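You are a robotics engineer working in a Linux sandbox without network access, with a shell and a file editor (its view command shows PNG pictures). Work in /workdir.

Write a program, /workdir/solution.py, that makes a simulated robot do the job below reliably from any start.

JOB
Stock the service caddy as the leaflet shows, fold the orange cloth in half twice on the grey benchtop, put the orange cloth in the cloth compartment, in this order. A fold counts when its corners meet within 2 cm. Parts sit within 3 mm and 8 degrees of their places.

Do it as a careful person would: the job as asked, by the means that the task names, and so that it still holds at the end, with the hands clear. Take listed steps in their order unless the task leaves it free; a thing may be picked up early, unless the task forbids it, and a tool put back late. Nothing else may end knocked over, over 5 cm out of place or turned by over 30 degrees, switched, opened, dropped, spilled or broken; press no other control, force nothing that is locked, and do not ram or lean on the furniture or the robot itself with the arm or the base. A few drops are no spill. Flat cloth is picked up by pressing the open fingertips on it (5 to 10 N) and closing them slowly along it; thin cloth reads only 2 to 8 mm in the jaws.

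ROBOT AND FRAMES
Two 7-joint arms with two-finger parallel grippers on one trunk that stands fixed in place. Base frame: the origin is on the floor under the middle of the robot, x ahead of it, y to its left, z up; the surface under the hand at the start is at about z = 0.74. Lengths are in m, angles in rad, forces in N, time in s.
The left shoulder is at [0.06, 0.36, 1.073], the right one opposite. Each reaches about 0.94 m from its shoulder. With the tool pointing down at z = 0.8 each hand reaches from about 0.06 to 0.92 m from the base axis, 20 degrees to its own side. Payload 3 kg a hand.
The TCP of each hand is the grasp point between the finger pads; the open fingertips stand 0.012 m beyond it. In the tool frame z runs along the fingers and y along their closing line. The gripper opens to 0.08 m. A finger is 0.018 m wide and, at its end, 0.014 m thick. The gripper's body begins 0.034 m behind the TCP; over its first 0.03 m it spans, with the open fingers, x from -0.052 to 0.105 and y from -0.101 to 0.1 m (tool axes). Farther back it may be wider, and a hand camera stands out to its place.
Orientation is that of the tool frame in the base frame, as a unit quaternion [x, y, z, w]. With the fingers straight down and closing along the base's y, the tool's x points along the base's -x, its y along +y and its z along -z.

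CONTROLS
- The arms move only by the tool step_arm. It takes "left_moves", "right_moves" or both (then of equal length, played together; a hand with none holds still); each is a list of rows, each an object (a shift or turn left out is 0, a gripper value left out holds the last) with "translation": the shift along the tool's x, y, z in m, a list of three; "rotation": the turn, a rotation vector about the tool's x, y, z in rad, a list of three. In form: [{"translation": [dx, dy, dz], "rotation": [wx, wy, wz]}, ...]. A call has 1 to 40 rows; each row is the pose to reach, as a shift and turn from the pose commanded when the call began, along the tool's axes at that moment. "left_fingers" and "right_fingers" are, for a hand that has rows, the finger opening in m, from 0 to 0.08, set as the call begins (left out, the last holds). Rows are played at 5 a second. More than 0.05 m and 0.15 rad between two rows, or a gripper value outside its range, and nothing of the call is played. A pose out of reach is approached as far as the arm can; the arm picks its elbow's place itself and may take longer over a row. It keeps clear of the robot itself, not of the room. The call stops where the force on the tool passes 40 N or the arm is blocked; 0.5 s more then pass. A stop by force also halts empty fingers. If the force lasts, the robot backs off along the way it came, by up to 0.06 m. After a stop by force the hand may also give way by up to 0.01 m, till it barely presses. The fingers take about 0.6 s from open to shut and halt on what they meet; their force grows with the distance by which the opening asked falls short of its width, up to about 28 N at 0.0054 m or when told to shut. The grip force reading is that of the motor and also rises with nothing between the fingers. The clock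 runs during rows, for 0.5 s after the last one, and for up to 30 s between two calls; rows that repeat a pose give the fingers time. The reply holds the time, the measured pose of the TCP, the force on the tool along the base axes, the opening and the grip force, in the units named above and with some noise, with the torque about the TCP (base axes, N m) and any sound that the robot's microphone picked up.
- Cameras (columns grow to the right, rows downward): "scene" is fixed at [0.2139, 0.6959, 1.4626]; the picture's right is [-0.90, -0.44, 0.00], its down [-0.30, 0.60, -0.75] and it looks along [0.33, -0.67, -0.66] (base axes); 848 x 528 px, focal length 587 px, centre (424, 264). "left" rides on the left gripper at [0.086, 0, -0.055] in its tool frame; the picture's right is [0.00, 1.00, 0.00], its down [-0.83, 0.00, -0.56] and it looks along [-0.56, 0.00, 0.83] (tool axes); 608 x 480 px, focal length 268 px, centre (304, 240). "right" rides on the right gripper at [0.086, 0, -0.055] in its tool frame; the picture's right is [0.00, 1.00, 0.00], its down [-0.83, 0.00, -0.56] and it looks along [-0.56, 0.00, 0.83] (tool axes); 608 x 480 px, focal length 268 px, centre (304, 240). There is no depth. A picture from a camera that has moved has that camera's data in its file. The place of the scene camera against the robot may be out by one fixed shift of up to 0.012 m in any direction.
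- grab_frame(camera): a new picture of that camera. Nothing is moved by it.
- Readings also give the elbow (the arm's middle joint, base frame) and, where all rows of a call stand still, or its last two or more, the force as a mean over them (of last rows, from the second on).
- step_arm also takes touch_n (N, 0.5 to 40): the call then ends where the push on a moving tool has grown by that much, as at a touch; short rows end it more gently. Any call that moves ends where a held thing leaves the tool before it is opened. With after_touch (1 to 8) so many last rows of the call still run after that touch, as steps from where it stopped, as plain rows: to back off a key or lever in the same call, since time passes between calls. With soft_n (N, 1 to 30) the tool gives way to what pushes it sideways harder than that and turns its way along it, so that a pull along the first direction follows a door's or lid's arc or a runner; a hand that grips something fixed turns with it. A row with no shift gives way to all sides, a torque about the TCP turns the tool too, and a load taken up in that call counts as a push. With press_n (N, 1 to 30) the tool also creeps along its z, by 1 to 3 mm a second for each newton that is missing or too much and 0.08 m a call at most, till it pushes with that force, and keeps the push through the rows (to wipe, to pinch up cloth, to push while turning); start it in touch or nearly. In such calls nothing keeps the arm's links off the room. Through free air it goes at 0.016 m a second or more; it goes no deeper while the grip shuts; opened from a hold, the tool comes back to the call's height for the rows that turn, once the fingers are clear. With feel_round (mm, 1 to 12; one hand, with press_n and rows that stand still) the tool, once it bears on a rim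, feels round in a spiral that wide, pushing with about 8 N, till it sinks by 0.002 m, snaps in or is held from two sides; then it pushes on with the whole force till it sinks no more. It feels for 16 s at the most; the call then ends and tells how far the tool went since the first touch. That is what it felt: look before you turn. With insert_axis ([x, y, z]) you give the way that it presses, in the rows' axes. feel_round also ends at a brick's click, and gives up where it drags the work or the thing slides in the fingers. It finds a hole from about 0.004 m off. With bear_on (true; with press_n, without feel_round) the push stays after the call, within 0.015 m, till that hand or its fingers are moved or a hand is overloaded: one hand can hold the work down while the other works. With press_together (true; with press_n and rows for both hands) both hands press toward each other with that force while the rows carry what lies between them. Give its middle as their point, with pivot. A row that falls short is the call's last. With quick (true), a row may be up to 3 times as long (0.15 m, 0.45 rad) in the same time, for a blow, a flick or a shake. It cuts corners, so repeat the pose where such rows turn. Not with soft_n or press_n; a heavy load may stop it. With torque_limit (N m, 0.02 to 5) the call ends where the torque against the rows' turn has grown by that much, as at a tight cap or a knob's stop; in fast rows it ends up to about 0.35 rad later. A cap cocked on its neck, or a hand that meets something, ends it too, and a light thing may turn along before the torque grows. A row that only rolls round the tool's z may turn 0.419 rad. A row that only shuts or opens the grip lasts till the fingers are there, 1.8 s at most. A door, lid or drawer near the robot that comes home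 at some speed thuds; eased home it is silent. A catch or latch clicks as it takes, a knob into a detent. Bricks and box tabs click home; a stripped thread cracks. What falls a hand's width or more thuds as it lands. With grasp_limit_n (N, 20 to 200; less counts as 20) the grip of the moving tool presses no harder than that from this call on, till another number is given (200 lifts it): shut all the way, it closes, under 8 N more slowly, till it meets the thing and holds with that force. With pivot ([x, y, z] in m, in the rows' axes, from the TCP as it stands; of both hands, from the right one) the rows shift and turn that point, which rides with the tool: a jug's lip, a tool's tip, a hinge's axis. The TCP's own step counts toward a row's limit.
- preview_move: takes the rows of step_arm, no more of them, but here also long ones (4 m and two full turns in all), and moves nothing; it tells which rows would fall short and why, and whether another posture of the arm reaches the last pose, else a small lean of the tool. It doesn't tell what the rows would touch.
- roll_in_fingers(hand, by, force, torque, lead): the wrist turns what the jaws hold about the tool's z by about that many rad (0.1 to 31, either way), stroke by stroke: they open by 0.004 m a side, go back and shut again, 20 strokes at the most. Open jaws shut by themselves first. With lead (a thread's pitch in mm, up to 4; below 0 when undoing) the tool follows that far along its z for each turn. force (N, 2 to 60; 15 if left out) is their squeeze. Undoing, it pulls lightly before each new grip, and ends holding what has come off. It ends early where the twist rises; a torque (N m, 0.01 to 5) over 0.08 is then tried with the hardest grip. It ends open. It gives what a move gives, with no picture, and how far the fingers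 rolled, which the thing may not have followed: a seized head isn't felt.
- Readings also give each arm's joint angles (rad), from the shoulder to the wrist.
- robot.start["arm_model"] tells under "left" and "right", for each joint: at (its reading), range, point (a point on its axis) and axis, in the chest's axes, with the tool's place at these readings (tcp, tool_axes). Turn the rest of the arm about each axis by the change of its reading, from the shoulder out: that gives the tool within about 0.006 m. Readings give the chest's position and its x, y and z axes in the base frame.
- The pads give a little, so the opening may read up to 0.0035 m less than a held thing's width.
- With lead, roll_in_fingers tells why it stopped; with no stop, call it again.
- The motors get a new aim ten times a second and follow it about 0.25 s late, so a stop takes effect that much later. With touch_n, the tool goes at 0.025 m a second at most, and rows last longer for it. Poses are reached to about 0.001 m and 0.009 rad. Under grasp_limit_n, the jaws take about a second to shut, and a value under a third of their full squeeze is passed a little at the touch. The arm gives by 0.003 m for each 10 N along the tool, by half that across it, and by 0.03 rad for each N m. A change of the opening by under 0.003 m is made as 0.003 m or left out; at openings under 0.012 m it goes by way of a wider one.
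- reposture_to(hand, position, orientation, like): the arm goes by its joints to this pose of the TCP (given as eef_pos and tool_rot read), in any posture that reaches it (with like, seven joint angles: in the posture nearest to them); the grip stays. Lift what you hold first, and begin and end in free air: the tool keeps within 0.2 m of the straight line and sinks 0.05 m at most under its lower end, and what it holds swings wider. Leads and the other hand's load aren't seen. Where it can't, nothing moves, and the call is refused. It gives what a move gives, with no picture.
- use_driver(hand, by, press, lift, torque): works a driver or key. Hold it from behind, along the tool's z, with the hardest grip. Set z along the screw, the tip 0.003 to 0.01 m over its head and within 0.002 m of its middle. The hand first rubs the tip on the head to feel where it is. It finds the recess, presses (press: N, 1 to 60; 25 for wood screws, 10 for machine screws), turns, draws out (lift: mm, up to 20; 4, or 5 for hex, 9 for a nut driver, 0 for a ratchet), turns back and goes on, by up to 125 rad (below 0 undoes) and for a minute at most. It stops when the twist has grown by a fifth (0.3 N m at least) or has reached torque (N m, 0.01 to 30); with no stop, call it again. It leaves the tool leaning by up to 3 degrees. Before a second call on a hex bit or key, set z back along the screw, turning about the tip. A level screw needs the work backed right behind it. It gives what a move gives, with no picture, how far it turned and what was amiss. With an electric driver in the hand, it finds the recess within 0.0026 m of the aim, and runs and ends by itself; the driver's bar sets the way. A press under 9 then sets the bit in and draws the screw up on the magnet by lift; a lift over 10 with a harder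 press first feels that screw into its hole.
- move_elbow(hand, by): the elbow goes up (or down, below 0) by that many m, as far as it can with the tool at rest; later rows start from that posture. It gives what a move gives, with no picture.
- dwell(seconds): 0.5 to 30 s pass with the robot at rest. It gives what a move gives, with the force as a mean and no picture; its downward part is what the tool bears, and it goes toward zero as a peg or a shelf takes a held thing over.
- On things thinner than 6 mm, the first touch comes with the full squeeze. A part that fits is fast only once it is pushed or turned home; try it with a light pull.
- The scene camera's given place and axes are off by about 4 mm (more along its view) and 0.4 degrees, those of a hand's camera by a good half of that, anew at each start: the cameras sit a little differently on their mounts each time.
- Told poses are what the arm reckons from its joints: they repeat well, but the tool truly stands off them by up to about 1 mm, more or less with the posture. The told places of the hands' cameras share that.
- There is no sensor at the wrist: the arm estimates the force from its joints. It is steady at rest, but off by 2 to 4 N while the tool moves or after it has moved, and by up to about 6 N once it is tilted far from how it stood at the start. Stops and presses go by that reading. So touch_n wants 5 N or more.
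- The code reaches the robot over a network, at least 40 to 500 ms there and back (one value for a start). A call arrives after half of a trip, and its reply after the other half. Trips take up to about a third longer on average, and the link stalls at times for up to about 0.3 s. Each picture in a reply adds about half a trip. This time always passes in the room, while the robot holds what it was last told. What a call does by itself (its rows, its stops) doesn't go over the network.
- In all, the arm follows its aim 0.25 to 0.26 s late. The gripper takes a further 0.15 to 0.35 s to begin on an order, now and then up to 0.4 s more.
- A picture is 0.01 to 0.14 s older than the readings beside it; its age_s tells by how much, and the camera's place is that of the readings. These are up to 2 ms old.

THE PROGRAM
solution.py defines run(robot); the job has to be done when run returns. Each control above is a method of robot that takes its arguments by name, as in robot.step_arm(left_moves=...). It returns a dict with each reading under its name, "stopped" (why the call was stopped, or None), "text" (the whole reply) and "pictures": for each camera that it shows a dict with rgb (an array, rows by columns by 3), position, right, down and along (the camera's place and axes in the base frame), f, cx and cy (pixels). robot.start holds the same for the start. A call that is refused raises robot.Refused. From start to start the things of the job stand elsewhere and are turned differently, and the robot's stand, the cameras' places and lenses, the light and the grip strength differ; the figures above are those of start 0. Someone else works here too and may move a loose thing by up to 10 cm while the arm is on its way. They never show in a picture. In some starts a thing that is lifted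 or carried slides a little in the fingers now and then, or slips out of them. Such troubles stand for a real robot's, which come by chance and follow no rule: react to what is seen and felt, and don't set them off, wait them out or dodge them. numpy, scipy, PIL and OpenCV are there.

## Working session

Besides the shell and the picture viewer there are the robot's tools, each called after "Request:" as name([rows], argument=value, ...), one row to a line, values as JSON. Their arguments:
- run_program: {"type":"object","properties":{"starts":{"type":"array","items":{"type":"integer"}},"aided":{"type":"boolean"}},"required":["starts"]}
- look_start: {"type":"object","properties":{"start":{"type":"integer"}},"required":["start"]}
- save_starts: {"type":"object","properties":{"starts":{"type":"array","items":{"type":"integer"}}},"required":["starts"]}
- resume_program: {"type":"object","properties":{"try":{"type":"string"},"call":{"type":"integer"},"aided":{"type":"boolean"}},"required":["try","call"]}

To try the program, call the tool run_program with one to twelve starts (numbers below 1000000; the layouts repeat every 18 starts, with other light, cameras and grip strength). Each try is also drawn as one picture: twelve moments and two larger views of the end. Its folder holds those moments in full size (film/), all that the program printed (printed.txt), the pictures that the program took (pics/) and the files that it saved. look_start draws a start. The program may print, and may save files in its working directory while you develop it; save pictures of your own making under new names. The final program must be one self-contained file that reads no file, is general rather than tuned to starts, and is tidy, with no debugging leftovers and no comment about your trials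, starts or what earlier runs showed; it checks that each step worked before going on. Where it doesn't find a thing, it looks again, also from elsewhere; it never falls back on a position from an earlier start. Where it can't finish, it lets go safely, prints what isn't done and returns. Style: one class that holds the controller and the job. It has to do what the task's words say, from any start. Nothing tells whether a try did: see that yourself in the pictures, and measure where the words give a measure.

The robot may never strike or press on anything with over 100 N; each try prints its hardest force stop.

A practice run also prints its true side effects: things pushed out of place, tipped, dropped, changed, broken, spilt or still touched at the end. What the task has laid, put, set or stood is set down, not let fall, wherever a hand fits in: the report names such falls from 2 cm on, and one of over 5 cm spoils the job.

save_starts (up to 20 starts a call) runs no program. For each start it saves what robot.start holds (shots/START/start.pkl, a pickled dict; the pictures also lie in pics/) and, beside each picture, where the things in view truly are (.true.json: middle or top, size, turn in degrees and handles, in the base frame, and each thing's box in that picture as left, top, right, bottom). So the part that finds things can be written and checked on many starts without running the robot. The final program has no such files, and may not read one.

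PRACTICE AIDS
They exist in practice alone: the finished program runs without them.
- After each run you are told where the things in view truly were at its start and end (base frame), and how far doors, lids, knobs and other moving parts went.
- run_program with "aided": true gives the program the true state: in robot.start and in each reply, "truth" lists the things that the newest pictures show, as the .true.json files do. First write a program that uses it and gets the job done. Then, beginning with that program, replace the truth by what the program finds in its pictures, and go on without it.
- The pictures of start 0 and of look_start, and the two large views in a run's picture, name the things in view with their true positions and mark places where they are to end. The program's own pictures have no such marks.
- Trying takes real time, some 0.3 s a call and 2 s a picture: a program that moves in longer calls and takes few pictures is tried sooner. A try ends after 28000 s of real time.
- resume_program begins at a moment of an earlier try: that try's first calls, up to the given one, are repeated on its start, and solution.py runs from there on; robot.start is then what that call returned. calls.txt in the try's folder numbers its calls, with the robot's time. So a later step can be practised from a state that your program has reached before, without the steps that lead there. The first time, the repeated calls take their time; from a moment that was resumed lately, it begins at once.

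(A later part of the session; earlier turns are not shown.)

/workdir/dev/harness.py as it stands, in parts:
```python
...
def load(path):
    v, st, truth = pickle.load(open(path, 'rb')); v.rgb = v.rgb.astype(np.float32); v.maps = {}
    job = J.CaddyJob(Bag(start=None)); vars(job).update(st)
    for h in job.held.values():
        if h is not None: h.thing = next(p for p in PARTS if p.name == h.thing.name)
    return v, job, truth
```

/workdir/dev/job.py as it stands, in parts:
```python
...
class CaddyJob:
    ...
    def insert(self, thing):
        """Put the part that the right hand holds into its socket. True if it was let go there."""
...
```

```bash
cd /workdir; sed -n '183,184p;195,199p' runs/013_start2/calls.txt | cut -c1-400; grep -h "40 N" runs/013_start1[457]/calls.txt | cut -c1-400 | head -3; python - <<'E'
import pickle,sys; sys.path.insert(0,'dev')
from harness import *
for p in ('013_start2/views/0185','013_start2/views/0197','013_start15/views/0205'):
    v,st,tr=pickle.load(open(f'runs/{p}.pkl','rb')); print(st['reading'])
E
ls runs/013_start2/film runs/013_start15/film | tr '\n' ' '
```

```text
183 386.2 s step_arm
184 387.8 s step_arm
195 415.0 s step_arm
196 416.0 s step_arm
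197 416.7 s grab_frame
198 417.1 s grab_frame
199 418.7 s step_arm
{'stopped': None, 't': 387.8, 'left_eef_pos': [0.27, 0.1567, 0.8408], 'left_tool_rot': [0.15, 0.989, 0.001, 0.0], 'left_force': [-1.0, 1.2, -1.1], 'left_ft_torque': [-0.17, -0.12, 0.0], 'left_grip_width': 0.03, 'left_finger_force': 0.1, 'left_joint angles': [0.035, -0.236, 0.941, 3.025, 0.639, 0.319, 0.045], 'left_elbow': [0.0311, 0.2939, 1.3921], 'right_eef_pos': [0.2742, -0.1688, 0.8283], 'right_tool_rot': [-0.141, 0.928, 0.05, 0.341], 'right_force': [1.6, 0.0, 0.4], 'right_ft_torque': [-0.28, 0.17, 0.0], 'right_grip_width': 0.03, 'right_finger_force': 0.1, 'right_joint angles': [-0.033, -1.25, 2.217, 3.016, 2.477, 0.503, -0.436], 'right_elbow': [-0.2529, -0.2841, 1.126], 'right hand out of reach, approached as far as the arm can': "row 1 (row 1: the arm would meet the robot's body; short by 0.031 m and 0.0 rad)", "left joints allow a turn about the tool's z of": [3.665, -2.443], "right joints allow a turn about the tool's z of": [0.0, -3.316], 'chest position': [0.0001, 0.0002, 1.0728], 'chest axes': [[1.0, 0.0001, -0.0001], [-0.0001, 1.0, -0.0001], [0.0001, 0.0001, 1.0]], 'truth': [{'name': 'white cleaner bottle', 'centre': [0.583, -0.332, 0.78], 'size': [0.028, 0.028, 0.072], 'yaw': -145.0, 'tilt': 0, 'foot_top_z': [0.744, 0.816]}, {'name': 'black battery pack', 'centre': [0.583, -0.38, 0.773], 'size': [0.03, 0.016, 0.059], 'yaw': -91.0, 'tilt': 0, 'foot_top_z': [0.744, 0.803]}, {'name': 'green screw tube', 'centre': [0.583, -0.427, 0.773], 'size': [0.022, 0.022, 0.058], 'yaw': -61.0, 'tilt': 0, 'foot_top_z': [0.744, 0.802]}, {'name': 'brown oil bottle', 'centre': [0.583, -0.473, 0.774], 'size': [0.025, 0.025, 0.06], 'yaw': 119.0, 'tilt': 0, 'foot_top_z': [0.744, 0.804]}, {'name': 'yellow grease pot',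 'centre': [0.521, -0.332, 0.764], 'size': [0.031, 0.031, 0.04], 'yaw': 13.0, 'tilt': 0, 'foot_top_z': [0.744, 0.784]}, {'name': 'purple fuse box', 'centre': [0.522, -0.379, 0.764], 'size': [0.024, 0.018, 0.04], 'yaw': 90.0, 'tilt': 0, 'foot_top_z': [0.744, 0.784]}, {'name': 'blue servo tester', 'centre': [0.522, -0.426, 0.771], 'size': [0.032, 0.017, 0.054], 'yaw': -90.0, 'tilt': 0, 'foot_top_z': [0.744, 0.798]}, {'name': 'red horn box', 'centre': [0.521, -0.473, 0.765], 'size': [0.028, 0.024, 0.042], 'yaw': 90.0, 'tilt': 0, 'foot_top_z': [0.744, 0.786]}, {'name': 'orange cloth', 'centre': [0.397, 0.135, 0.749], 'corners': [[0.253, 0.159, 0.75], [0.511, -0.022, 0.741], [0.51, 0.065, 0.742], [0.41, 0.234, 0.741]], 'top_z': 0.775, 'own_corners': [[0.511, -0.022, 0.741], [0.419, 0.222, 0.741], [0.278, 0.175, 0.741], [0.422, 0.233, 0.741]], 'lies_open': 0.32}, {'name': 'grey benchtop', 'top': [0.543, -0.125, 0.74], 'size': [0.82, 0.565], 'yaw': -90.0}, {'name': 'cloth compartment', 'top': [0.396, -0.403, 0.744], 'size': [0.192, 0.19], 'yaw': -90.0}, {'name': 'service caddy', 'centre': [0.455, -0.403, 0.752], 'size': [0.2, 0.316, 0.024], 'yaw': -90.0, 'tilt': 0, 'foot_top_z': [0.74, 0.764]}, {'name': 'service caddy leaflet', 'centre': [0.652, -0.067, 0.873], 'size': [0.42, 0.193, 0.265], 'yaw': -91.0, 'tilt': 0, 'foot_top_z': [0.74, 1.005]}]}
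{'stopped': "stopped in row 2 (right hand): the arm was blocked (forearm on the robot's body); the commanded pose is now the measured one", 't': 416.0, 'left_eef_pos': [0.7044, 0.3327, 0.7399], 'left_tool_rot': [-0.3, 0.954, -0.004, 0.002], 'left_force': [-1.0, -1.1, 2.5], 'left_ft_torque': [0.04, -0.07, -0.02], 'left_grip_width': 0.0, 'left_finger_force': 15.9, 'left_joint angles': [-0.314, 0.866, 0.365, 1.761, -0.489, 0.6, 0.951], 'left_elbow': [0.3451, 0.422, 1.2188], 'right_eef_pos': [0.3121, 0.0017, 0.8179], 'right_tool_rot': [-0.384, 0.91, 0.059, 0.143], 'right_force': [-0.4, -0.3, 0.8], 'right_ft_torque': [-0.08, -0.02, 0.0], 'right_grip_width': 0.0, 'right_finger_force': 16.8, 'right_joint angles': [-0.421, -1.67, 1.794, 2.62, 2.019, 1.314, -0.74], 'right_elbow': [-0.192, -0.159, 1.0232], "left joints allow a turn about the tool's z of": [4.887, -1.92], "right joints allow a turn about the tool's z of": [0.0, -2.793], 'the right forearm leant on something, up to 44 N': '', 'chest position': [-0.0011, -0.0005, 1.0729], 'chest axes': [[1.0, 0.0001, 0.0009], [-0.0001, 1.0, 0.0004], [-0.0009, -0.0004, 1.0]], 'hardest press of base, trunk or arm so far': '69 N', 'stops so far': 2, 'stopped in row 2 (right hand)': "the arm was blocked (forearm on the robot's body); the commanded pose is now the measured one", 'truth': [{'name': 'white cleaner bottle', 'centre': [0.583, -0.332, 0.78], 'size': [0.028, 0.028, 0.072], 'yaw': -145.0, 'tilt': 0, 'foot_top_z': [0.744, 0.816]}, {'name': 'black battery pack', 'centre': [0.583, -0.38, 0.773], 'size': [0.03, 0.016, 0.059], 'yaw': -91.0, 'tilt': 0, 'foot_top_z': [0.744, 0.803]}, {'name': 'green screw tube', 'centre': [0.583, -0.427, 0.773], 'size': [0.022, 0.022, 0.058], 'yaw': -61.0, 'tilt': 0, 'foot_top_z': [0.744, 0.802]}, {'name':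 'brown oil bottle', 'centre': [0.583, -0.473, 0.774], 'size': [0.025, 0.025, 0.06], 'yaw': 119.0, 'tilt': 0, 'foot_top_z': [0.744, 0.804]}, {'name': 'yellow grease pot', 'centre': [0.521, -0.332, 0.764], 'size': [0.031, 0.031, 0.04], 'yaw': 13.0, 'tilt': 0, 'foot_top_z': [0.744, 0.784]}, {'name': 'purple fuse box', 'centre': [0.522, -0.379, 0.764], 'size': [0.024, 0.018, 0.04], 'yaw': 90.0, 'tilt': 0, 'foot_top_z': [0.744, 0.784]}, {'name': 'blue servo tester', 'centre': [0.522, -0.426, 0.771], 'size': [0.032, 0.017, 0.054], 'yaw': -90.0, 'tilt': 0, 'foot_top_z': [0.744, 0.798]}, {'name': 'red horn box', 'centre': [0.521, -0.473, 0.765], 'size': [0.028, 0.024, 0.042], 'yaw': 90.0, 'tilt': 0, 'foot_top_z': [0.744, 0.786]}, {'name': 'orange cloth', 'centre': [0.397, 0.135, 0.749], 'corners': [[0.253, 0.159, 0.75], [0.511, -0.022, 0.741], [0.51, 0.065, 0.742], [0.41, 0.234, 0.741]], 'top_z': 0.775, 'own_corners': [[0.511, -0.022, 0.741], [0.419, 0.222, 0.741], [0.278, 0.175, 0.741], [0.422, 0.233, 0.741]], 'lies_open': 0.32}, {'name': 'grey benchtop', 'top': [0.543, -0.125, 0.74], 'size': [0.82, 0.565], 'yaw': -90.0}, {'name': 'cloth compartment', 'top': [0.396, -0.403, 0.744], 'size': [0.192, 0.19], 'yaw': -90.0}, {'name': 'service caddy leaflet', 'centre': [0.652, -0.067, 0.873], 'size': [0.42, 0.193, 0.265], 'yaw': -91.0, 'tilt': 0, 'foot_top_z': [0.74, 1.005]}, {'name': 'door lever', 'centre': [0.872, 0.512, 1.021], 'handles': [[0.794, 0.542, 1.022]], 'moves': 'turns', 'axis': [-1.0, 0.0, 0.0], 'pivot': [0.852, 0.472, 1.02], 'now': -0.0, 'shut_open': [0.0, 40.0]}, {'name': 'service caddy', 'centre': [0.455, -0.403, 0.752], 'size': [0.2, 0.316, 0.024], 'yaw': -90.0, 'tilt': 0, 'foot_top_z': [0.74, 0.764]}]}
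{'stopped': None, 't': 452.3, 'left_eef_pos': [0.4616, 0.2047, 1.0215], 'left_tool_rot': [0.002, 0.992, -0.001, -0.125], 'left_force': [-0.3, -0.1, 1.2], 'left_ft_torque': [0.18, -0.04, 0.01], 'left_grip_width': 0.0301, 'left_finger_force': 0.0, 'left_joint angles': [-1.061, -0.62, 1.269, 2.304, 0.614, 1.388, -0.157], 'left_elbow': [0.0491, 0.179, 1.3451], 'right_eef_pos': [0.4622, -0.1137, 1.0244], 'right_tool_rot': [0.0, 0.992, -0.001, -0.124], 'right_force': [-0.2, -1.1, 0.1], 'right_ft_torque': [0.07, 0.21, -0.1], 'right_grip_width': 0.0301, 'right_finger_force': 0.1, 'right_joint angles': [-0.374, -0.079, 0.867, 2.218, 0.185, 1.203, 0.4], 'right_elbow': [0.109, -0.3122, 1.3919], "left joints allow a turn about the tool's z of": [3.84, -2.618], "right joints allow a turn about the tool's z of": [2.269, -4.014], 'chest position': [0.0003, -0.0, 1.0731], 'chest axes': [[1.0, 0.0, -0.0001], [0.0, 1.0, 0.0], [0.0001, 0.0, 1.0]], 'stops so far': '1, the hardest at 40 N', 'truth': [{'name': 'white cleaner bottle', 'centre': [0.583, -0.285, 0.78], 'size': [0.028, 0.028, 0.072], 'yaw': -140.0, 'tilt': 0, 'foot_top_z': [0.744, 0.816]}, {'name': 'black battery pack', 'centre': [0.582, -0.332, 0.773], 'size': [0.03, 0.016, 0.059], 'yaw': 90.0, 'tilt': 0, 'foot_top_z': [0.744, 0.803]}, {'name': 'green screw tube', 'centre': [0.583, -0.379, 0.773], 'size': [0.022, 0.022, 0.058], 'yaw': 49.0, 'tilt': 0, 'foot_top_z': [0.744, 0.802]}, {'name': 'brown oil bottle', 'centre': [0.582, -0.425, 0.774], 'size': [0.025, 0.025, 0.06], 'yaw': -124.0, 'tilt': 0, 'foot_top_z': [0.744, 0.804]}, {'name': 'yellow grease pot', 'centre': [0.521, -0.284, 0.764], 'size': [0.031, 0.031, 0.04], 'yaw': -139.0, 'tilt': 0, 'foot_top_z': [0.744, 0.784]}, {'name': 'purple fuse box', 'centre': [0.521, -0.332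, 0.764], 'size': [0.024, 0.018, 0.04], 'yaw': 90.0, 'tilt': 0, 'foot_top_z': [0.744, 0.784]}, {'name': 'blue servo tester', 'centre': [0.521, -0.378, 0.771], 'size': [0.032, 0.017, 0.054], 'yaw': -91.0, 'tilt': 0, 'foot_top_z': [0.744, 0.798]}, {'name': 'red horn box', 'centre': [0.521, -0.426, 0.765], 'size': [0.028, 0.024, 0.042], 'yaw': 90.0, 'tilt': 0, 'foot_top_z': [0.744, 0.786]}, {'name': 'orange cloth', 'centre': [0.205, 0.199, 0.023], 'corners': [[0.056, 0.206, 0.053], [0.149, 0.06, 0.054], [0.328, 0.172, 0.001], [0.301, 0.269, 0.008]], 'top_z': 0.068, 'own_corners': [[0.311, 0.199, 0.001], [0.112, 0.15, 0.061], [0.149, 0.06, 0.054], [0.289, 0.165, 0.009]], 'lies_open': 0.45}, {'name': 'grey benchtop', 'top': [0.543, -0.075, 0.74], 'size': [0.82, 0.565], 'yaw': -90.0}, {'name': 'cloth compartment', 'top': [0.395, -0.354, 0.744], 'size': [0.192, 0.19], 'yaw': -90.0}, {'name': 'service caddy leaflet', 'centre': [0.722, -0.013, 0.873], 'size': [0.42, 0.193, 0.265], 'yaw': -91.0, 'tilt': 0, 'foot_top_z': [0.74, 1.005]}, {'name': 'service caddy', 'centre': [0.455, -0.354, 0.752], 'size': [0.2, 0.316, 0.024], 'yaw': -90.0, 'tilt': 0, 'foot_top_z': [0.74, 0.764]}]}
runs/013_start15/film: 00_0s.png 01_32s.png 02_55s.png 03_79s.png 04_107s.png 05_137s.png 06_165s.png 07_209s.png 08_261s.png 09_330s.png 10_411s.png 11_490s.png  runs/013_start2/film: 00_0s.png 01_28s.png 02_49s.png 03_68s.png 04_92s.png 05_119s.png 06_152s.png 07_203s.png 08_258s.png 09_308s.png 10_391s.png 11_482s.png 
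```

```bash
cd /workdir; wc -l src/*.py dev/*.py
```

```text
    79 src/a_head.py
   188 src/b_geom.py
   349 src/c_see.py
   264 src/d_ctrl.py
   438 src/e_parts.py
   152 src/f_cloth.py
    12 src/z_run.py
    46 dev/base.py
    42 dev/c1.py
    40 dev/cl.py
    14 dev/dm.py
    16 dev/draw.py
    35 dev/ev.py
    18 dev/g1.py
    64 dev/g2.py
    16 dev/g3.py
    85 dev/harness.py
    16 dev/held.py
  1482 dev/job.py
    13 dev/mont.py
    18 dev/seat.py
    15 dev/show.py
    30 dev/sum.py
    12 dev/t1.py
    36 dev/t2.py
    34 dev/t3.py
    14 dev/t4.py
     8 dev/t5.py
    31 dev/t6.py
    23 dev/t7.py
  3590 total
```

```bash
cd /workdir; cat src/a_head.py src/b_geom.py
```

```text
"""Stock the service caddy, fold the orange cloth twice and lay it into the cloth compartment.

A tool pose is (x, y, z, yaw, pitch, roll) in the base frame. With all angles 0 the fingers
point down and close along y, and the hand camera is on the robot's side. A positive pitch
leans the fingertips away from the camera. The place of a thing is a 4 x 4 matrix.
"""
import itertools
import math
from types import SimpleNamespace as Bag

import cv2
import numpy as np
from scipy.ndimage import gaussian_filter1d, minimum_filter1d
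from scipy.optimize import least_squares
from scipy.spatial.transform import Rotation

HANDS = ("left", "right")
OTHER = {"left": "right", "right": "left"}
SIDE = {"left": 1.0, "right": -1.0}
SHOULDER = {"left": np.array([0.06, 0.36, 1.073]), "right": np.array([0.06, -0.36, 1.073])}
UP = np.array([0.0, 0.0, 1.0])
FINGERTIP = 0.012
RIGHTING = 0.44  # the pitch at which a fallen part is taken, so that a quarter turn stands it up

BENCH_HEIGHT = 0.74
BENCH_SIZE = (0.58, 0.835)
LEAFLET_WIDTH, LEAFLET_DEPTH = 0.42, 0.193
LEAFLET_FOOT, LEAFLET_TOP = (0.0, 0.003), (0.153, 0.265)  # (depth, height) of the sheet's edges
CADDY_SIZE = (0.316, 0.2, 0.024)
CADDY_FLOOR, SOCKET_RIM, SOCKET_WALL = 0.004, 0.0205, 0.0036
COMPARTMENT_MIDDLE, COMPARTMENT_SIZE = (-0.059, 0.0), 0.19
CLOTH_SIDE = 0.28

LID = 0.010  # tubes and pots have a darker lid; boxes have their label in the upper half
LABEL_FREE = 0.55  # the share of a part's picture that its label leaves to its colour at the least
# Hue (degrees), its tolerance and the least saturation, with the benchtop taken as grey.
COLOURS = {
    "red": (2, 9, 0.40), "brown": (20, 8, 0.28), "orange": (34, 13, 0.33), "yellow": (46.5, 6, 0.45),
    "green": (138, 30, 0.22), "blue": (220, 18, 0.35), "purple": (265, 18, 0.26),
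}


def solid(colour, size, bottom, top, bevel=0.0007):
    """An upright prism with blunt edges: a cylinder for one size (diameter), a box for two."""
    def ring(inset):
        if len(size) == 1:
            turn = np.linspace(0, 2 * math.pi, 24, endpoint=False)
            return np.c_[np.cos(turn), np.sin(turn)] * (size[0] / 2 - inset)
        return np.array([[1, 1], [-1, 1], [-1, -1], [1, -1]]) * (np.array(size) / 2 - inset - bevel / 2)

    levels = ((bevel, bottom), (0, bottom + bevel), (0, top - bevel), (bevel, top))
    points = np.vstack([np.c_[ring(inset), np.full(len(ring(0)), z)] for inset, z in levels])
    return Bag(colour=colour, round=len(size) == 1, size=np.resize(size, 2), ring=ring(0),
               bottom=bottom, top=top, points=points)


def part(name, socket, hold, *solids):
    """A part, its socket's place in the caddy and the height at which it is held."""
    body, key = solids[0], next(s for s in solids if s.colour != "white")
    return Bag(name=name, socket=socket, hold=hold, solids=solids, body=body, key=key, round=body.round,
               bottle=body.round and len(solids) > 1, size=body.size,
               height=solids[-1].top, points=np.vstack([s.points for s in solids]))


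# The leaflet's steps, in their order.
PARTS = (
    part("white cleaner bottle", (0.128, 0.0702), 0.050,
         solid("white", [0.028], 0, 0.0613), solid("red", [0.0156], 0.0613, 0.072)),
    part("black battery pack", (0.128, 0.0234), 0.048,
         solid("black", [0.016, 0.030], 0, 0.056), solid("white", [0.007, 0.011], 0.056, 0.0593)),
    part("green screw tube", (0.128, -0.0234), 0.046, solid("green", [0.0218], 0, 0.058)),
    part("brown oil bottle", (0.128, -0.0702), 0.043,
         solid("brown", [0.025], 0, 0.0495), solid("white", [0.0124], 0.0495, 0.060)),
    part("yellow grease pot", (0.066, 0.0702), 0.036, solid("yellow", [0.0309], 0, 0.040)),
    part("purple fuse box", (0.066, 0.0234), 0.037, solid("purple", [0.018, 0.024], 0, 0.040)),
    part("blue servo tester", (0.066, -0.0234), 0.041,
         solid("blue", [0.017, 0.032], 0, 0.046), solid("black", [0.0097], 0.046, 0.0544)),
    part("red horn box", (0.066, -0.0702), 0.037, solid("red", [0.024, 0.028], 0, 0.042)),
)


# ---------------------------------------------------------------- geometry

def unit(v):
    return v / (np.linalg.norm(v, axis=-1, keepdims=True) + 1e-12)


def wrap(angle, around=0.0, period=2 * math.pi):
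    return (angle - around + period / 2) % period - period / 2 + around


def heading(v):
    return math.atan2(v[1], v[0])


def place(origin, turn=(0, 0, 0)):
    """The matrix of a place, from its origin and a rotation vector or a yaw."""
    matrix = np.eye(4)
    matrix[:3, :3] = Rotation.from_rotvec(UP * turn if np.isscalar(turn) else turn).as_matrix()
    matrix[:3, 3] = origin
    return matrix


def carry(matrix, points):
    return np.asarray(points) @ matrix[:3, :3].T + matrix[:3, 3]


def tool_place(pose):
    matrix = place(pose[:3])
    matrix[:3, :3] = Rotation.from_euler("ZYX", [pose[3], -pose[4], pose[5]]).as_matrix() * [-1, 1, -1]
    return matrix


def tool_pose(hand, matrix):
    """The pose of a tool place, with the yaw taken within the wrist's range."""
    yaw, pitch, roll = Rotation.from_matrix(matrix[:3, :3] * [-1, 1, -1]).as_euler("ZYX")
    middle = heading(matrix[:3, 3] - SHOULDER[hand]) - SIDE[hand] * math.pi / 4
    return np.r_[matrix[:3, 3], wrap(yaw, middle), -pitch, roll]


def pose_at(point, yaw=0.0, pitch=0.0, roll=0.0):
    return np.r_[point, yaw, pitch, roll]


def shifted(pose, by):
    return pose + np.r_[by, 0, 0, 0]


def backed(pose, distance):
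    return shifted(pose, -distance * tool_place(pose)[:3, 2])


def viewing(point, distance, yaw=0.0, pitch=-0.3):
    """The tool pose whose camera has the point in the clear part of its picture."""
    axes = tool_place(pose_at((0, 0, 0), yaw, pitch))[:3, :3]
    camera = np.asarray(point) - distance * axes @ [-0.37, 0, 0.93]
    return pose_at(camera - axes @ [0.086, 0, -0.055], yaw, pitch)


def steps_between(a, b, step, turn=0.13):
    return max(1, math.ceil(max(np.linalg.norm(b[:3] - a[:3]) / step, np.linalg.norm(b[3:] - a[3:]) / turn)))


def lattice(*axes):
    return np.stack(np.meshgrid(*axes, indexing="ij"), -1).reshape(-1, len(axes))


def block(low, high, pitch):
    return lattice(*[np.linspace(a, b, math.ceil((b - a) / pitch) + 1) for a, b in zip(low, high)])


def along_ring(ring, pitch, shortest=0.0):
    """Points along the sides of a closed polygon that are long enough, and its direction at each."""
    points, directions = [], []
    for a, b in zip(ring, np.roll(ring, -1, 0)):
        length = np.linalg.norm(b - a)
        count = max(int(length > shortest), round(length / pitch))
        share = (np.arange(count) + 1) / (count + 1)
        points.append(a + share[:, None] * (b - a))
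        directions.append(np.tile(unit(b - a), (count, 1)))
    return np.vstack(points), np.vstack(directions)


def rectangle(size, z=0.0):
    return np.c_[np.array([[1, 1], [-1, 1], [-1, -1], [1, -1]]) * np.array(size[:2]) / 2, np.full(4, z)]


def lies(matrix):
    return matrix[2, 2] < 0.7


def end_for_end(thing, matrix):
    return matrix @ place(UP * thing.body.top, (math.pi, 0, 0))


def postures(thing, fallen, step):
    """The ways in which a part can stand, or lie, on the origin."""
    if not fallen:
        return [place((0, 0, 0), yaw) for yaw in np.arange(0, step / 2 if thing.round else 3.1, step)]
    return [place(UP * thing.size[side] / 2, yaw) @ place((0, 0, 0), (0, math.pi / 2, 0))
            @ place(-UP * thing.height / 2, side * math.pi / 2)
            for side in range(2 - thing.round) for yaw in np.arange(0, 6.2 if len(thing.solids) > 1 else 3.1, step)]


def squared(thing, in_hand):
    """How a part sits in the tool's frame once the closing pads have squared it up."""
    local = in_hand[1, :3] * [1, 1, 0]
    across = in_hand[:3, :3] @ unit(local if thing.round else local * (np.abs(local) == np.abs(local).max()))
    matrix = place((0, 0, 0), np.cross(across, [0, 1, 0])) @ in_hand
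    matrix[1, 3] = 0
    return matrix


def solid_distance(shape, matrix, points):
    local = (points - matrix[:3, 3]) @ matrix[:3, :3]
    if shape.round:
        across = np.linalg.norm(local[:, :2], axis=1, keepdims=True) - shape.size[0] / 2
    else:
        across = np.abs(local[:, :2]) - shape.size / 2
    gaps = np.c_[across, np.maximum(local[:, 2] - shape.top, shape.bottom - local[:, 2])]
    return np.linalg.norm(np.maximum(gaps, 0), axis=1) + np.minimum(gaps.max(1), 0)


def caddy_distance(matrix, points):
    """Distance from the caddy, with only the cloth compartment taken as hollow."""
    local = (points - matrix[:3, 3]) @ matrix[:3, :3]
    outside = (np.abs(local[:, :2]) - np.array(CADDY_SIZE[:2]) / 2).max(1)
    hollow = COMPARTMENT_SIZE / 2 - np.abs(local[:, :2] - COMPARTMENT_MIDDLE).max(1)
    return np.maximum.reduce([outside, hollow, local[:, 2] - CADDY_SIZE[2]])


def leaflet_distance(matrix, points):
    """Distance from the leaflet with its stand, whose origin is the middle of its foot."""
    x, y, z = ((points - matrix[:3, 3]) @ matrix[:3, :3]).T
    slope = unit(np.subtract(LEAFLET_TOP, LEAFLET_FOOT))
    front = np.maximum(z * slope[0] - x * slope[1], -x)
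    gaps = np.c_[np.maximum.reduce([front, z - LEAFLET_TOP[1], x - LEAFLET_DEPTH]), np.abs(y) - LEAFLET_WIDTH / 2]
    return np.linalg.norm(np.maximum(gaps, 0), axis=1) + np.minimum(gaps.max(1), 0)


# ---------------------------------------------------------------- the arm's shape

HAND_BODY = np.vstack([
    block((-0.013, -0.096, -0.034), (0.013, 0.096, -0.034), 0.012),
    block((-0.023, -0.102, -0.066), (0.023, 0.102, -0.066), 0.024),
    block((-0.023, -0.102, -0.115), (0.023, 0.102, -0.115), 0.046),
    block((-0.052, -0.017, -0.083), (-0.028, 0.017, -0.043), 0.024),
    block((0.072, -0.016, -0.083), (0.108, 0.016, -0.044), 0.024),
])
PAD = block((-0.009, 0, -0.005), (0.009, 0.0145, FINGERTIP), 0.009)
KNUCKLE = np.vstack([block((-0.010, 0.010, -0.012), (0.010, 0.020, -0.012), 0.01),
                     block((-0.011, 0.010, -0.034), (0.011, 0.027, -0.021), 0.013)])


def fingers(opening, shape):
    one = shape + [0, opening / 2, 0]
    return one, one * [1, -1, 1]


def arm_shape(hand, pose):
    """Whether the arm reaches the pose with its elbow up, and balls that cover its wrist."""
    matrix = tool_place(pose)
    axis = matrix[:3, 2]
    flange = pose[:3] - 0.207 * axis
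    outward = unit((flange - SHOULDER[hand]) * [1, 1, 0])
    hinge = np.cross(outward, UP)
    for _ in range(4):
        offset = unit(np.cross(hinge, axis))
        wrist = flange - 0.088 * offset
        span = wrist - SHOULDER[hand]
        length = np.linalg.norm(span)
        outward = unit(span * [1, 1, 0])
        corner = math.acos(np.clip((0.3928**2 + length**2 - 0.3266**2) / (2 * 0.3928 * length), -1, 1))
        slope = math.asin(span[2] / length) - corner - 0.212
        forearm = outward * math.cos(slope) + UP * math.sin(slope)
        bend = np.cross(axis, forearm)
        hinge = unit(bend + 0.3 * max(0.0, 1 - np.linalg.norm(bend) / 0.5) * np.cross(outward, UP))
        hinge *= math.copysign(1, hinge @ np.cross(outward, UP) + 0.3)
    flex = math.atan2(bend @ hinge, axis @ forearm)
    twist = wrap(math.atan2(hinge @ matrix[:3, 0], -hinge @ matrix[:3, 1]), pose[3] - heading(outward))
    twist *= SIDE[hand]
    sideways = abs(axis @ np.cross(outward, UP))
    reached = 0.215 < length < 0.695 and -3.4 < twist < 1.85 and (flex > 0.25 or flex > -0.4 and sideways < 0.08)
    inner = wrist + SIDE[hand] * 0.075 * hinge
    balls = [(pose[:3] - 0.14 * axis, 0.055), (flange, 0.06), (flange - 0.05 * axis, 0.055), (wrist, 0.065),
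             (inner, 0.06), (inner - 0.1 * forearm, 0.06), (wrist - 0.22 * forearm, 0.075)]
    return reached, np.array([np.r_[centre, radius] for centre, radius in balls])
```

```bash
cd /workdir; cat src/c_see.py
```

```text
# ---------------------------------------------------------------- pictures

def project(camera, focal, points):
    local = (points - camera[:3, 3]) @ camera[:3, :3]
    return local[..., :2] / np.maximum(local[..., 2:], 0.01) * focal[0] + focal[1:]


def pixels(view, points):
    return project(view.camera, view.focal, np.asarray(points))


def ground(view, spots, z):
    """Where the lines of sight through these pixels meet the level z."""
    flat = (np.asarray(spots, float) - view.focal[1:]) / view.focal[0]
    rays = np.concatenate([flat, np.ones_like(flat[..., :1])], -1) @ view.camera[:3, :3].T
    return view.camera[:3, 3] + rays * (z - view.camera[2, 3]) / np.minimum(rays[..., 2:], -1e-3)


def sample(image, spots):
    """Image values at the given pixels; NaN outside the picture."""
    flat = np.ascontiguousarray(spots, np.float32).reshape(-1, 2)
    grid = np.resize(flat, (len(flat) // 1024 + 1, 1024, 2))
    values = cv2.remap(image, grid, None, cv2.INTER_LINEAR, borderValue=(np.nan,) * 4)
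    return values.reshape(-1, *image.shape[2:])[:len(flat)].reshape(spots.shape[:-1] + image.shape[2:])


def mean_seen(values, least=0.4):
    """The mean over the last axis without NaN; NaN where too few values are left."""
    seen = np.isfinite(values)
    mean = np.where(seen, values, 0).sum(-1) / np.maximum(seen.sum(-1), 1)
    return np.where(seen.sum(-1) > least * values.shape[-1], mean, np.nan)


def cover(view, points, margin=2):
    """A mask of the pixels that the convex hull of the points takes up."""
    mask = np.zeros(view.rgb.shape[:2], np.uint8)
    hull = cv2.convexHull(np.clip(pixels(view, points), -5000, 5000).round().astype(np.int32))
    cv2.fillConvexPoly(mask, hull, 1)
    cv2.polylines(mask, [hull], True, 1, 2 * margin + 1)
    return mask > 0


def without(view, bodies):
    """The view with the pixels blanked that these convex bodies hide."""
    rgb = view.rgb.copy()
    for points in bodies:
        rgb[cover(view, points)] = np.nan
    return Bag(**{**vars(view), "rgb": rgb, "maps": {}})


def ramp(values, low, high):
    return np.clip((values - low) / (high - low), 0, 1)


def likeness(view, colour):
    """For each pixel, from 0 to 1, how well it has the named colour."""
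    if colour not in view.maps:
        hue, saturation, value = cv2.split(cv2.cvtColor(np.nan_to_num(view.rgb), cv2.COLOR_RGB2HSV))
        if colour == "black":
            width = 2 * round(0.022 * view.focal[0] / max(0.1, view.camera[2, 3] - BENCH_HEIGHT - 0.03)) + 1
            around = cv2.morphologyEx(value, cv2.MORPH_CLOSE, np.ones((width, width))).clip(0.05, 1)
            darkest = cv2.erode(np.nan_to_num(view.rgb.max(2), nan=1), np.ones((width // 2, width // 2))) + 0.02
            fit = ramp(value / around, 0.78, 0.48) * ramp(value / darkest, 2.6, 1.6) * ramp(saturation * value, 0.14, 0.08)
        elif colour == "white":
            fit = ramp(value, 0.75, 1.1) * ramp(saturation, 0.3, 0.15)
        else:
            middle, tolerance, least = COLOURS[colour]
            fit = ramp(np.abs(wrap(hue, middle, 360) - middle), 1.25 * tolerance, 0.75 * tolerance)
            fit *= ramp(saturation, 0.75 * least, 1.25 * least) * ramp(value, 0.08, 0.16)
        view.maps[colour] = np.where(np.isnan(view.rgb[..., 0]), np.nan, fit).astype(np.float32)
    return view.maps[colour]


def silhouette(view, matrix, shape, pitch):
    """Points on the outline of a convex solid in a view, and the outline's direction there."""
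    spots = pixels(view, carry(matrix, shape.points)).astype(np.float32)
    ring = shape.points[cv2.convexHull(spots, returnPoints=False)[:, 0]]
    return along_ring(ring, pitch, 0.0012)


def depth_inside(view, matrix, shape, points):
    """How many pixels inside a solid's outline the points of the same thing appear."""
    hull = cv2.convexHull(pixels(view, carry(matrix, shape.points)).astype(np.float32))
    return np.array([cv2.pointPolygonTest(hull, tuple(p), True) for p in pixels(view, carry(matrix, points)).tolist()])


def sees_top(thing, view, matrix):
    return carry(np.linalg.inv(matrix), view.camera[:3, 3])[2] > thing.body.top


def part_outline(thing, view, matrix):
    points, directions = silhouette(view, matrix, thing.body, 0.002)
    if len(thing.solids) > 1:
        clear = depth_inside(view, matrix, thing.solids[1], points) < -1.5
        cap_points, cap_directions = silhouette(view, matrix, thing.solids[1], 0.002)
        shown = sees_top(thing, view, matrix) | (depth_inside(view, matrix, thing.body, cap_points) < -1.5)
        points = np.vstack([points[clear], cap_points[shown]])
        directions = np.vstack([directions[clear], cap_directions[shown]])
    return points, directions


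def part_probes(thing, view, matrix):
    """Points that show the part's main colour, points around it that do not, and its cap."""
    points, directions = silhouette(view, matrix, thing.key, 0.004)
    middle = thing.key.points.mean(0)
    sight = carry(np.linalg.inv(matrix), view.camera[:3, 3]) - middle
    outward = unit(np.cross(directions, sight))
    outward *= np.sign(((points - middle) * outward).sum(1, keepdims=True))
    inside = np.vstack([points - 0.002 * outward, (points[::2] + middle) / 2])
    cap = np.zeros((0, 3))
    if thing.solids[-1] is not thing.key and sees_top(thing, view, matrix):
        inside = inside[depth_inside(view, matrix, thing.solids[-1], inside) < -0.5]
        cap = UP[None] * thing.height
    return inside, points + 0.003 * outward, cap


def part_scores(thing, view, matrix, shifts):
    """How well a view shows the part at the given place, moved by each of the shifts."""
    def seen(points, colour):
        return mean_seen(sample(likeness(view, colour), pixels(view, carry(matrix, points) + shifts[:, None])))

    inside, outside, cap = part_probes(thing, view, matrix)
    shown = seen(inside, thing.key.colour)
    score = 0.5 * shown + 0.5 * np.minimum(1, shown / LABEL_FREE) - 1.2 * seen(outside, thing.key.colour)
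    if len(cap):
        score *= 0.8 + 0.2 * np.nan_to_num(seen(cap, thing.solids[-1].colour), nan=0.5)
    return score


def top_sign(thing, view, matrix):
    """How clearly a view shows the lid or label where this place has it: about 1 if so, 0 if not."""
    top, ring = thing.body.top, thing.body.ring
    if thing.round:
        normals, light, dark = unit(ring), top - LID - np.array([0.0015, 0.0025]), top - LID + np.array([0.0015, 0.0025])
    else:
        ring = lattice(np.array([-0.5, 0.5]), np.linspace(-0.3, 0.3, 7)) * thing.size
        normals, light, dark = np.sign(ring) * [1, 0], top * np.linspace(0.6, 0.82, 5), top * np.linspace(0.18, 0.4, 5)
    eye = carry(np.linalg.inv(matrix), view.camera[:3, 3]) - UP * top / 2
    ring = ring[normals @ unit(eye)[:2] > 0.3]
    spots = [pixels(view, carry(matrix, np.c_[np.repeat(ring, len(z), 0), np.tile(z, len(ring))])) for z in (light, dark)]
    if thing.round:
        plain = np.min([sample(likeness(view, thing.key.colour), s) for s in spots], axis=0) > 0.5
        contrast = np.log(np.divide(*[sample(view.rgb, s[plain]).max(1) + 0.02 for s in spots])) / 0.2
    else:
        contrast = np.log(np.divide(*[sample(view.rgb, s).min(1) + 0.05 for s in spots]))
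    return np.nanmedian(contrast) if np.isfinite(contrast).sum() > 3 else 0.0


def socket_outline(*_):
    rims = [along_ring(np.c_[s.ring + p.socket, np.full(len(s.ring), SOCKET_RIM)], 0.004)
            for p in PARTS for s in [solid("white", p.size[:2 - p.round] + 2 * SOCKET_WALL, 0, 0, 0)]]
    return np.vstack([r[0] for r in rims]), np.vstack([r[1] for r in rims])


def leaflet_outline(*_):
    (x0, z0), (x1, z1), y = LEAFLET_FOOT, LEAFLET_TOP, LEAFLET_WIDTH / 2
    return along_ring(np.array([[x0, y, z0], [x0, -y, z0], [x1, -y, z1], [x1, y, z1]]), 0.008)


def bench_outline(*_):
    """The free edges of the benchtop: the near one and the left one."""
    points, directions = along_ring(rectangle(BENCH_SIZE), 0.01)
    free = (directions[:, 0] < -0.5) | (directions[:, 1] < -0.5)
    return points[free], directions[free]


def fit_edges(views, arrange, outline, spread, reaches, bright_inside=False, start=0.0):
    """Fit an outline to the edges in the views.

    arrange(state, view) gives the camera's place and the thing's place for a state, which
    is expected within spread of 0. Blur may swell the whole outline a little. Returns the
    state and the share of the outline in sight that lies on an edge, with short sides
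    counting as much as long ones.
    """
    state, swell, share = np.zeros(len(spread)) + start, 0.0, 0.0
    for reach in reaches:
        found, in_sight, weights = [], [], []
        for view in views:
            camera, matrix = arrange(state, view)
            points, directions = outline(view, matrix)
            spots = project(camera, view.focal, carry(matrix, points))
            course = unit(project(camera, view.focal, carry(matrix, points + 1e-4 * directions)) - spots)
            normals = course[:, ::-1] * [-1, 1]
            offsets = np.arange(-reach - 0.75, reach + 0.8, 0.25)
            profile = np.sqrt(sample(view.rgb, spots[:, None] + normals[:, None] * offsets[:, None]))
            change = profile[:, :-6] - profile[:, 6:]
            strength = change.sum(2) / math.sqrt(3) if bright_inside else np.linalg.norm(change, axis=2)
            offsets = offsets[3:-3]
            clear = np.isfinite(strength).all(1)
            strength = np.nan_to_num(strength)
            peaks = (strength[:, 1:-1] >= strength[:, :-2]) & (strength[:, 1:-1] >= strength[:, 2:])
            merit = peaks * strength[:, 1:-1] * np.exp(-0.5 * (offsets[1:-1] / reach) ** 2)
            good = clear & (merit.max(1) > 0.035)
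            edges = spots + normals * offsets[1:-1][merit.argmax(1), None]
            found.append((view, points[good], edges[good], normals[good]))
            weight = clear.sum() / (8 + (np.maximum(normals @ normals[clear].T, 0) ** 8).sum(1))
            in_sight += list(weight[clear])
            weights += list(weight[good])
        if len(in_sight) < 12:
            return state, 0.0

        def misses(scaled):
            gaps = []
            for view, points, edges, normals in found:
                camera, matrix = arrange(scaled[1:] * spread, view)
                gaps.append(((project(camera, view.focal, carry(matrix, points)) - edges) * normals).sum(1))
            return np.concatenate(gaps) + 0.15 * scaled[0]

        def cost(scaled):
            gaps = misses(scaled)
            return np.r_[np.sign(gaps) * reach / 3 * np.sqrt(np.log1p((3 * gaps / reach) ** 2)), scaled]

        scaled = least_squares(cost, np.r_[swell, state / spread], max_nfev=12).x
        state, swell = scaled[1:] * spread, scaled[0]
        share = np.dot(np.abs(misses(scaled)) < 1.0, weights) / sum(in_sight)
    return state, share


def refine(views, matrix, outline, spread, reaches, bright_inside=False, axes=None):
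    """The place near the given one that fits best, and the share of its outline that is met.

    spread holds the expected shift and turn along and about the given axes (else the base's).
    """
    spread = np.asarray(spread, float)
    free = spread > 0
    pivot = place(matrix[:3, 3]) if axes is None else axes

    def moved(state):
        full = np.zeros(6)
        full[free] = state
        return pivot @ place(full[:3], full[3:]) @ np.linalg.inv(pivot) @ matrix

    state, share = fit_edges(views, lambda s, view: (view.camera, moved(s)), outline, spread[free], reaches,
                             bright_inside)
    return moved(state), share


def distinct(scored, count, apart):
    """The best few of (score, place) pairs that lie apart from each other."""
    best = []
    for _, matrix in sorted(scored, key=lambda pair: -pair[0]):
        if len(best) < count and all(np.linalg.norm(matrix[:3, 3] - other[:3, 3]) > apart for other in best):
            best.append(matrix)
    return best


def sweep(views, feature, inside, outside, origins, yaws, count=1):
    """Among level places, those where the feature is highest inside as against outside."""
    scored = []
    images = [feature(view).astype(np.float32) for view in views]
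    for yaw in yaws:
        turn = place((0, 0, 0), yaw)
        contrast = np.hstack([sample(image, pixels(view, carry(turn, inside) + origins[:, None]))
                              - sample(image, pixels(view, carry(turn, outside) + origins[:, None]))
                              for view, image in zip(views, images)])
        scores = np.nan_to_num(mean_seen(np.clip(contrast, -1, 1), 0.25), nan=-1)
        scored += [(scores[i], place(origins[i], yaw)) for i in np.argsort(-scores)[:20 * count]]
    return distinct(scored, count, 0.025)


# ---------------------------------------------------------------- the cloth's outline

def traced(mask, origin, pitch):
    """The outline of the largest patch in a map, counter-clockwise, with a point every 2 mm."""
    rings = cv2.findContours(mask.astype(np.uint8), cv2.RETR_EXTERNAL, cv2.CHAIN_APPROX_NONE)[0]
    ring = max(rings, key=cv2.contourArea, default=np.zeros((0, 1, 2)))[:, 0, ::-1] * pitch + origin
    if len(ring) < 40:
        return None
    ring = gaussian_filter1d(ring[::1 if signed_area(ring) > 0 else -1], 1.5, axis=0, mode="wrap")
    length = np.r_[0, np.cumsum(np.linalg.norm(ring - np.roll(ring, -1, 0), axis=1))]
    marks = np.arange(0, length[-1], 0.002)
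    return np.stack([np.interp(marks, length[:-1], values, period=length[-1]) for values in ring.T], 1)


def cross(a, b):
    return a[..., 0] * b[..., 1] - a[..., 1] * b[..., 0]


def signed_area(ring):
    return cross(ring, np.roll(ring, -1, 0)).sum() / 2


def stretch_of(ring, first, last):
    return ring[np.arange(first, last + 1) % len(ring)]


def line_through(points):
    """The middle and direction of the line that fits the points, and their largest distance from it."""
    middle = points.mean(0)
    direction = np.linalg.svd(points - middle, full_matrices=False)[2][0]
    direction *= np.sign(direction @ (points[-1] - points[0]) + 1e-9)
    return middle, direction, np.abs(cross(points - middle, direction)).max()


def corners_of(ring):
    """The outline's convex corners: index, tip, inner angle, the ways of both edges and the way inward."""
    ahead, behind = [unit(np.roll(ring, -k, 0) - ring) for k in (12, -12)]
    angles = np.arctan2(cross(ahead, behind), (ahead * behind).sum(1)) % (2 * math.pi)
    found = []
    for i in np.flatnonzero((angles < 2.4) & (angles == minimum_filter1d(angles, 21, mode="wrap"))):
        _, ahead, _ = line_through(stretch_of(ring, i + 4, i + 22))
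        _, behind, _ = line_through(stretch_of(ring, i - 22, i - 4)[::-1])
        found.append(Bag(index=i, tip=ring[i], ahead=ahead, behind=behind, inward=unit(ahead + behind),
                         angle=math.atan2(cross(ahead, behind), ahead @ behind) % (2 * math.pi)))
    return found


def bulge(ring, a, b):
    """How far the outline between two corners strays from the straight line."""
    points = stretch_of(ring, a.index, a.index + (b.index - a.index) % len(ring))
    return np.abs(cross(points - a.tip, unit(b.tip - a.tip))).max()


def hem_of(ring):
    """The two corners that look most like the ends of one whole edge of the cloth; None if none do."""
    def misfit(pair):
        a, b = pair
        return (abs(np.linalg.norm(a.tip - b.tip) - CLOTH_SIDE) / 0.03 + bulge(ring, a, b) / 0.04
                + (abs(a.angle - math.pi / 2) + abs(b.angle - math.pi / 2)) / 1.0 + 0.3 * abs(unit(a.tip - b.tip)[0]))

    best = min(itertools.permutations(corners_of(ring), 2), key=misfit, default=None)
    return best if best and misfit(best) < 2.6 else None


def oblong_of(ring, short, long, tolerance):
    """The outline's four corners, counter-clockwise, if it is an oblong of about this size; else None."""
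    box = cv2.boxPoints(cv2.minAreaRect(ring.astype(np.float32)))
    box = box[::1 if signed_area(box) > 0 else -1]
    tips = ring[(ring @ unit(unit(box - np.roll(box, 1, 0)) + unit(box - np.roll(box, -1, 0))).T).argmax(0)]
    sides = np.sort(np.linalg.norm(tips - np.roll(tips, 1, 0), axis=1))
    diagonals = np.linalg.norm(tips[:2] - tips[2:], axis=1)
    misses = np.r_[sides - [short, short, long, long], diagonals - math.hypot(short, long)]
    return tips if np.abs(misses).max() < tolerance and signed_area(ring) > 0.93 * signed_area(tips) else None


def ends_of(ring):
    """The indices of the outline's two points farthest apart, that at the broader end first."""
    gaps = np.linalg.norm(ring[:, None] - ring, axis=2)
    ends = np.unravel_index(gaps.argmax(), gaps.shape)
    return sorted(ends, key=lambda i: -signed_area(stretch_of(ring, i - 50, i + 50)))


def rim_hold(ring, index):
    """A point of the outline and the way inward from it."""
    points = stretch_of(ring, index - 12, index + 12)
    chord = points[-1] - points[0]
    return points[12], unit(np.array([-chord[1], chord[0]]))
```

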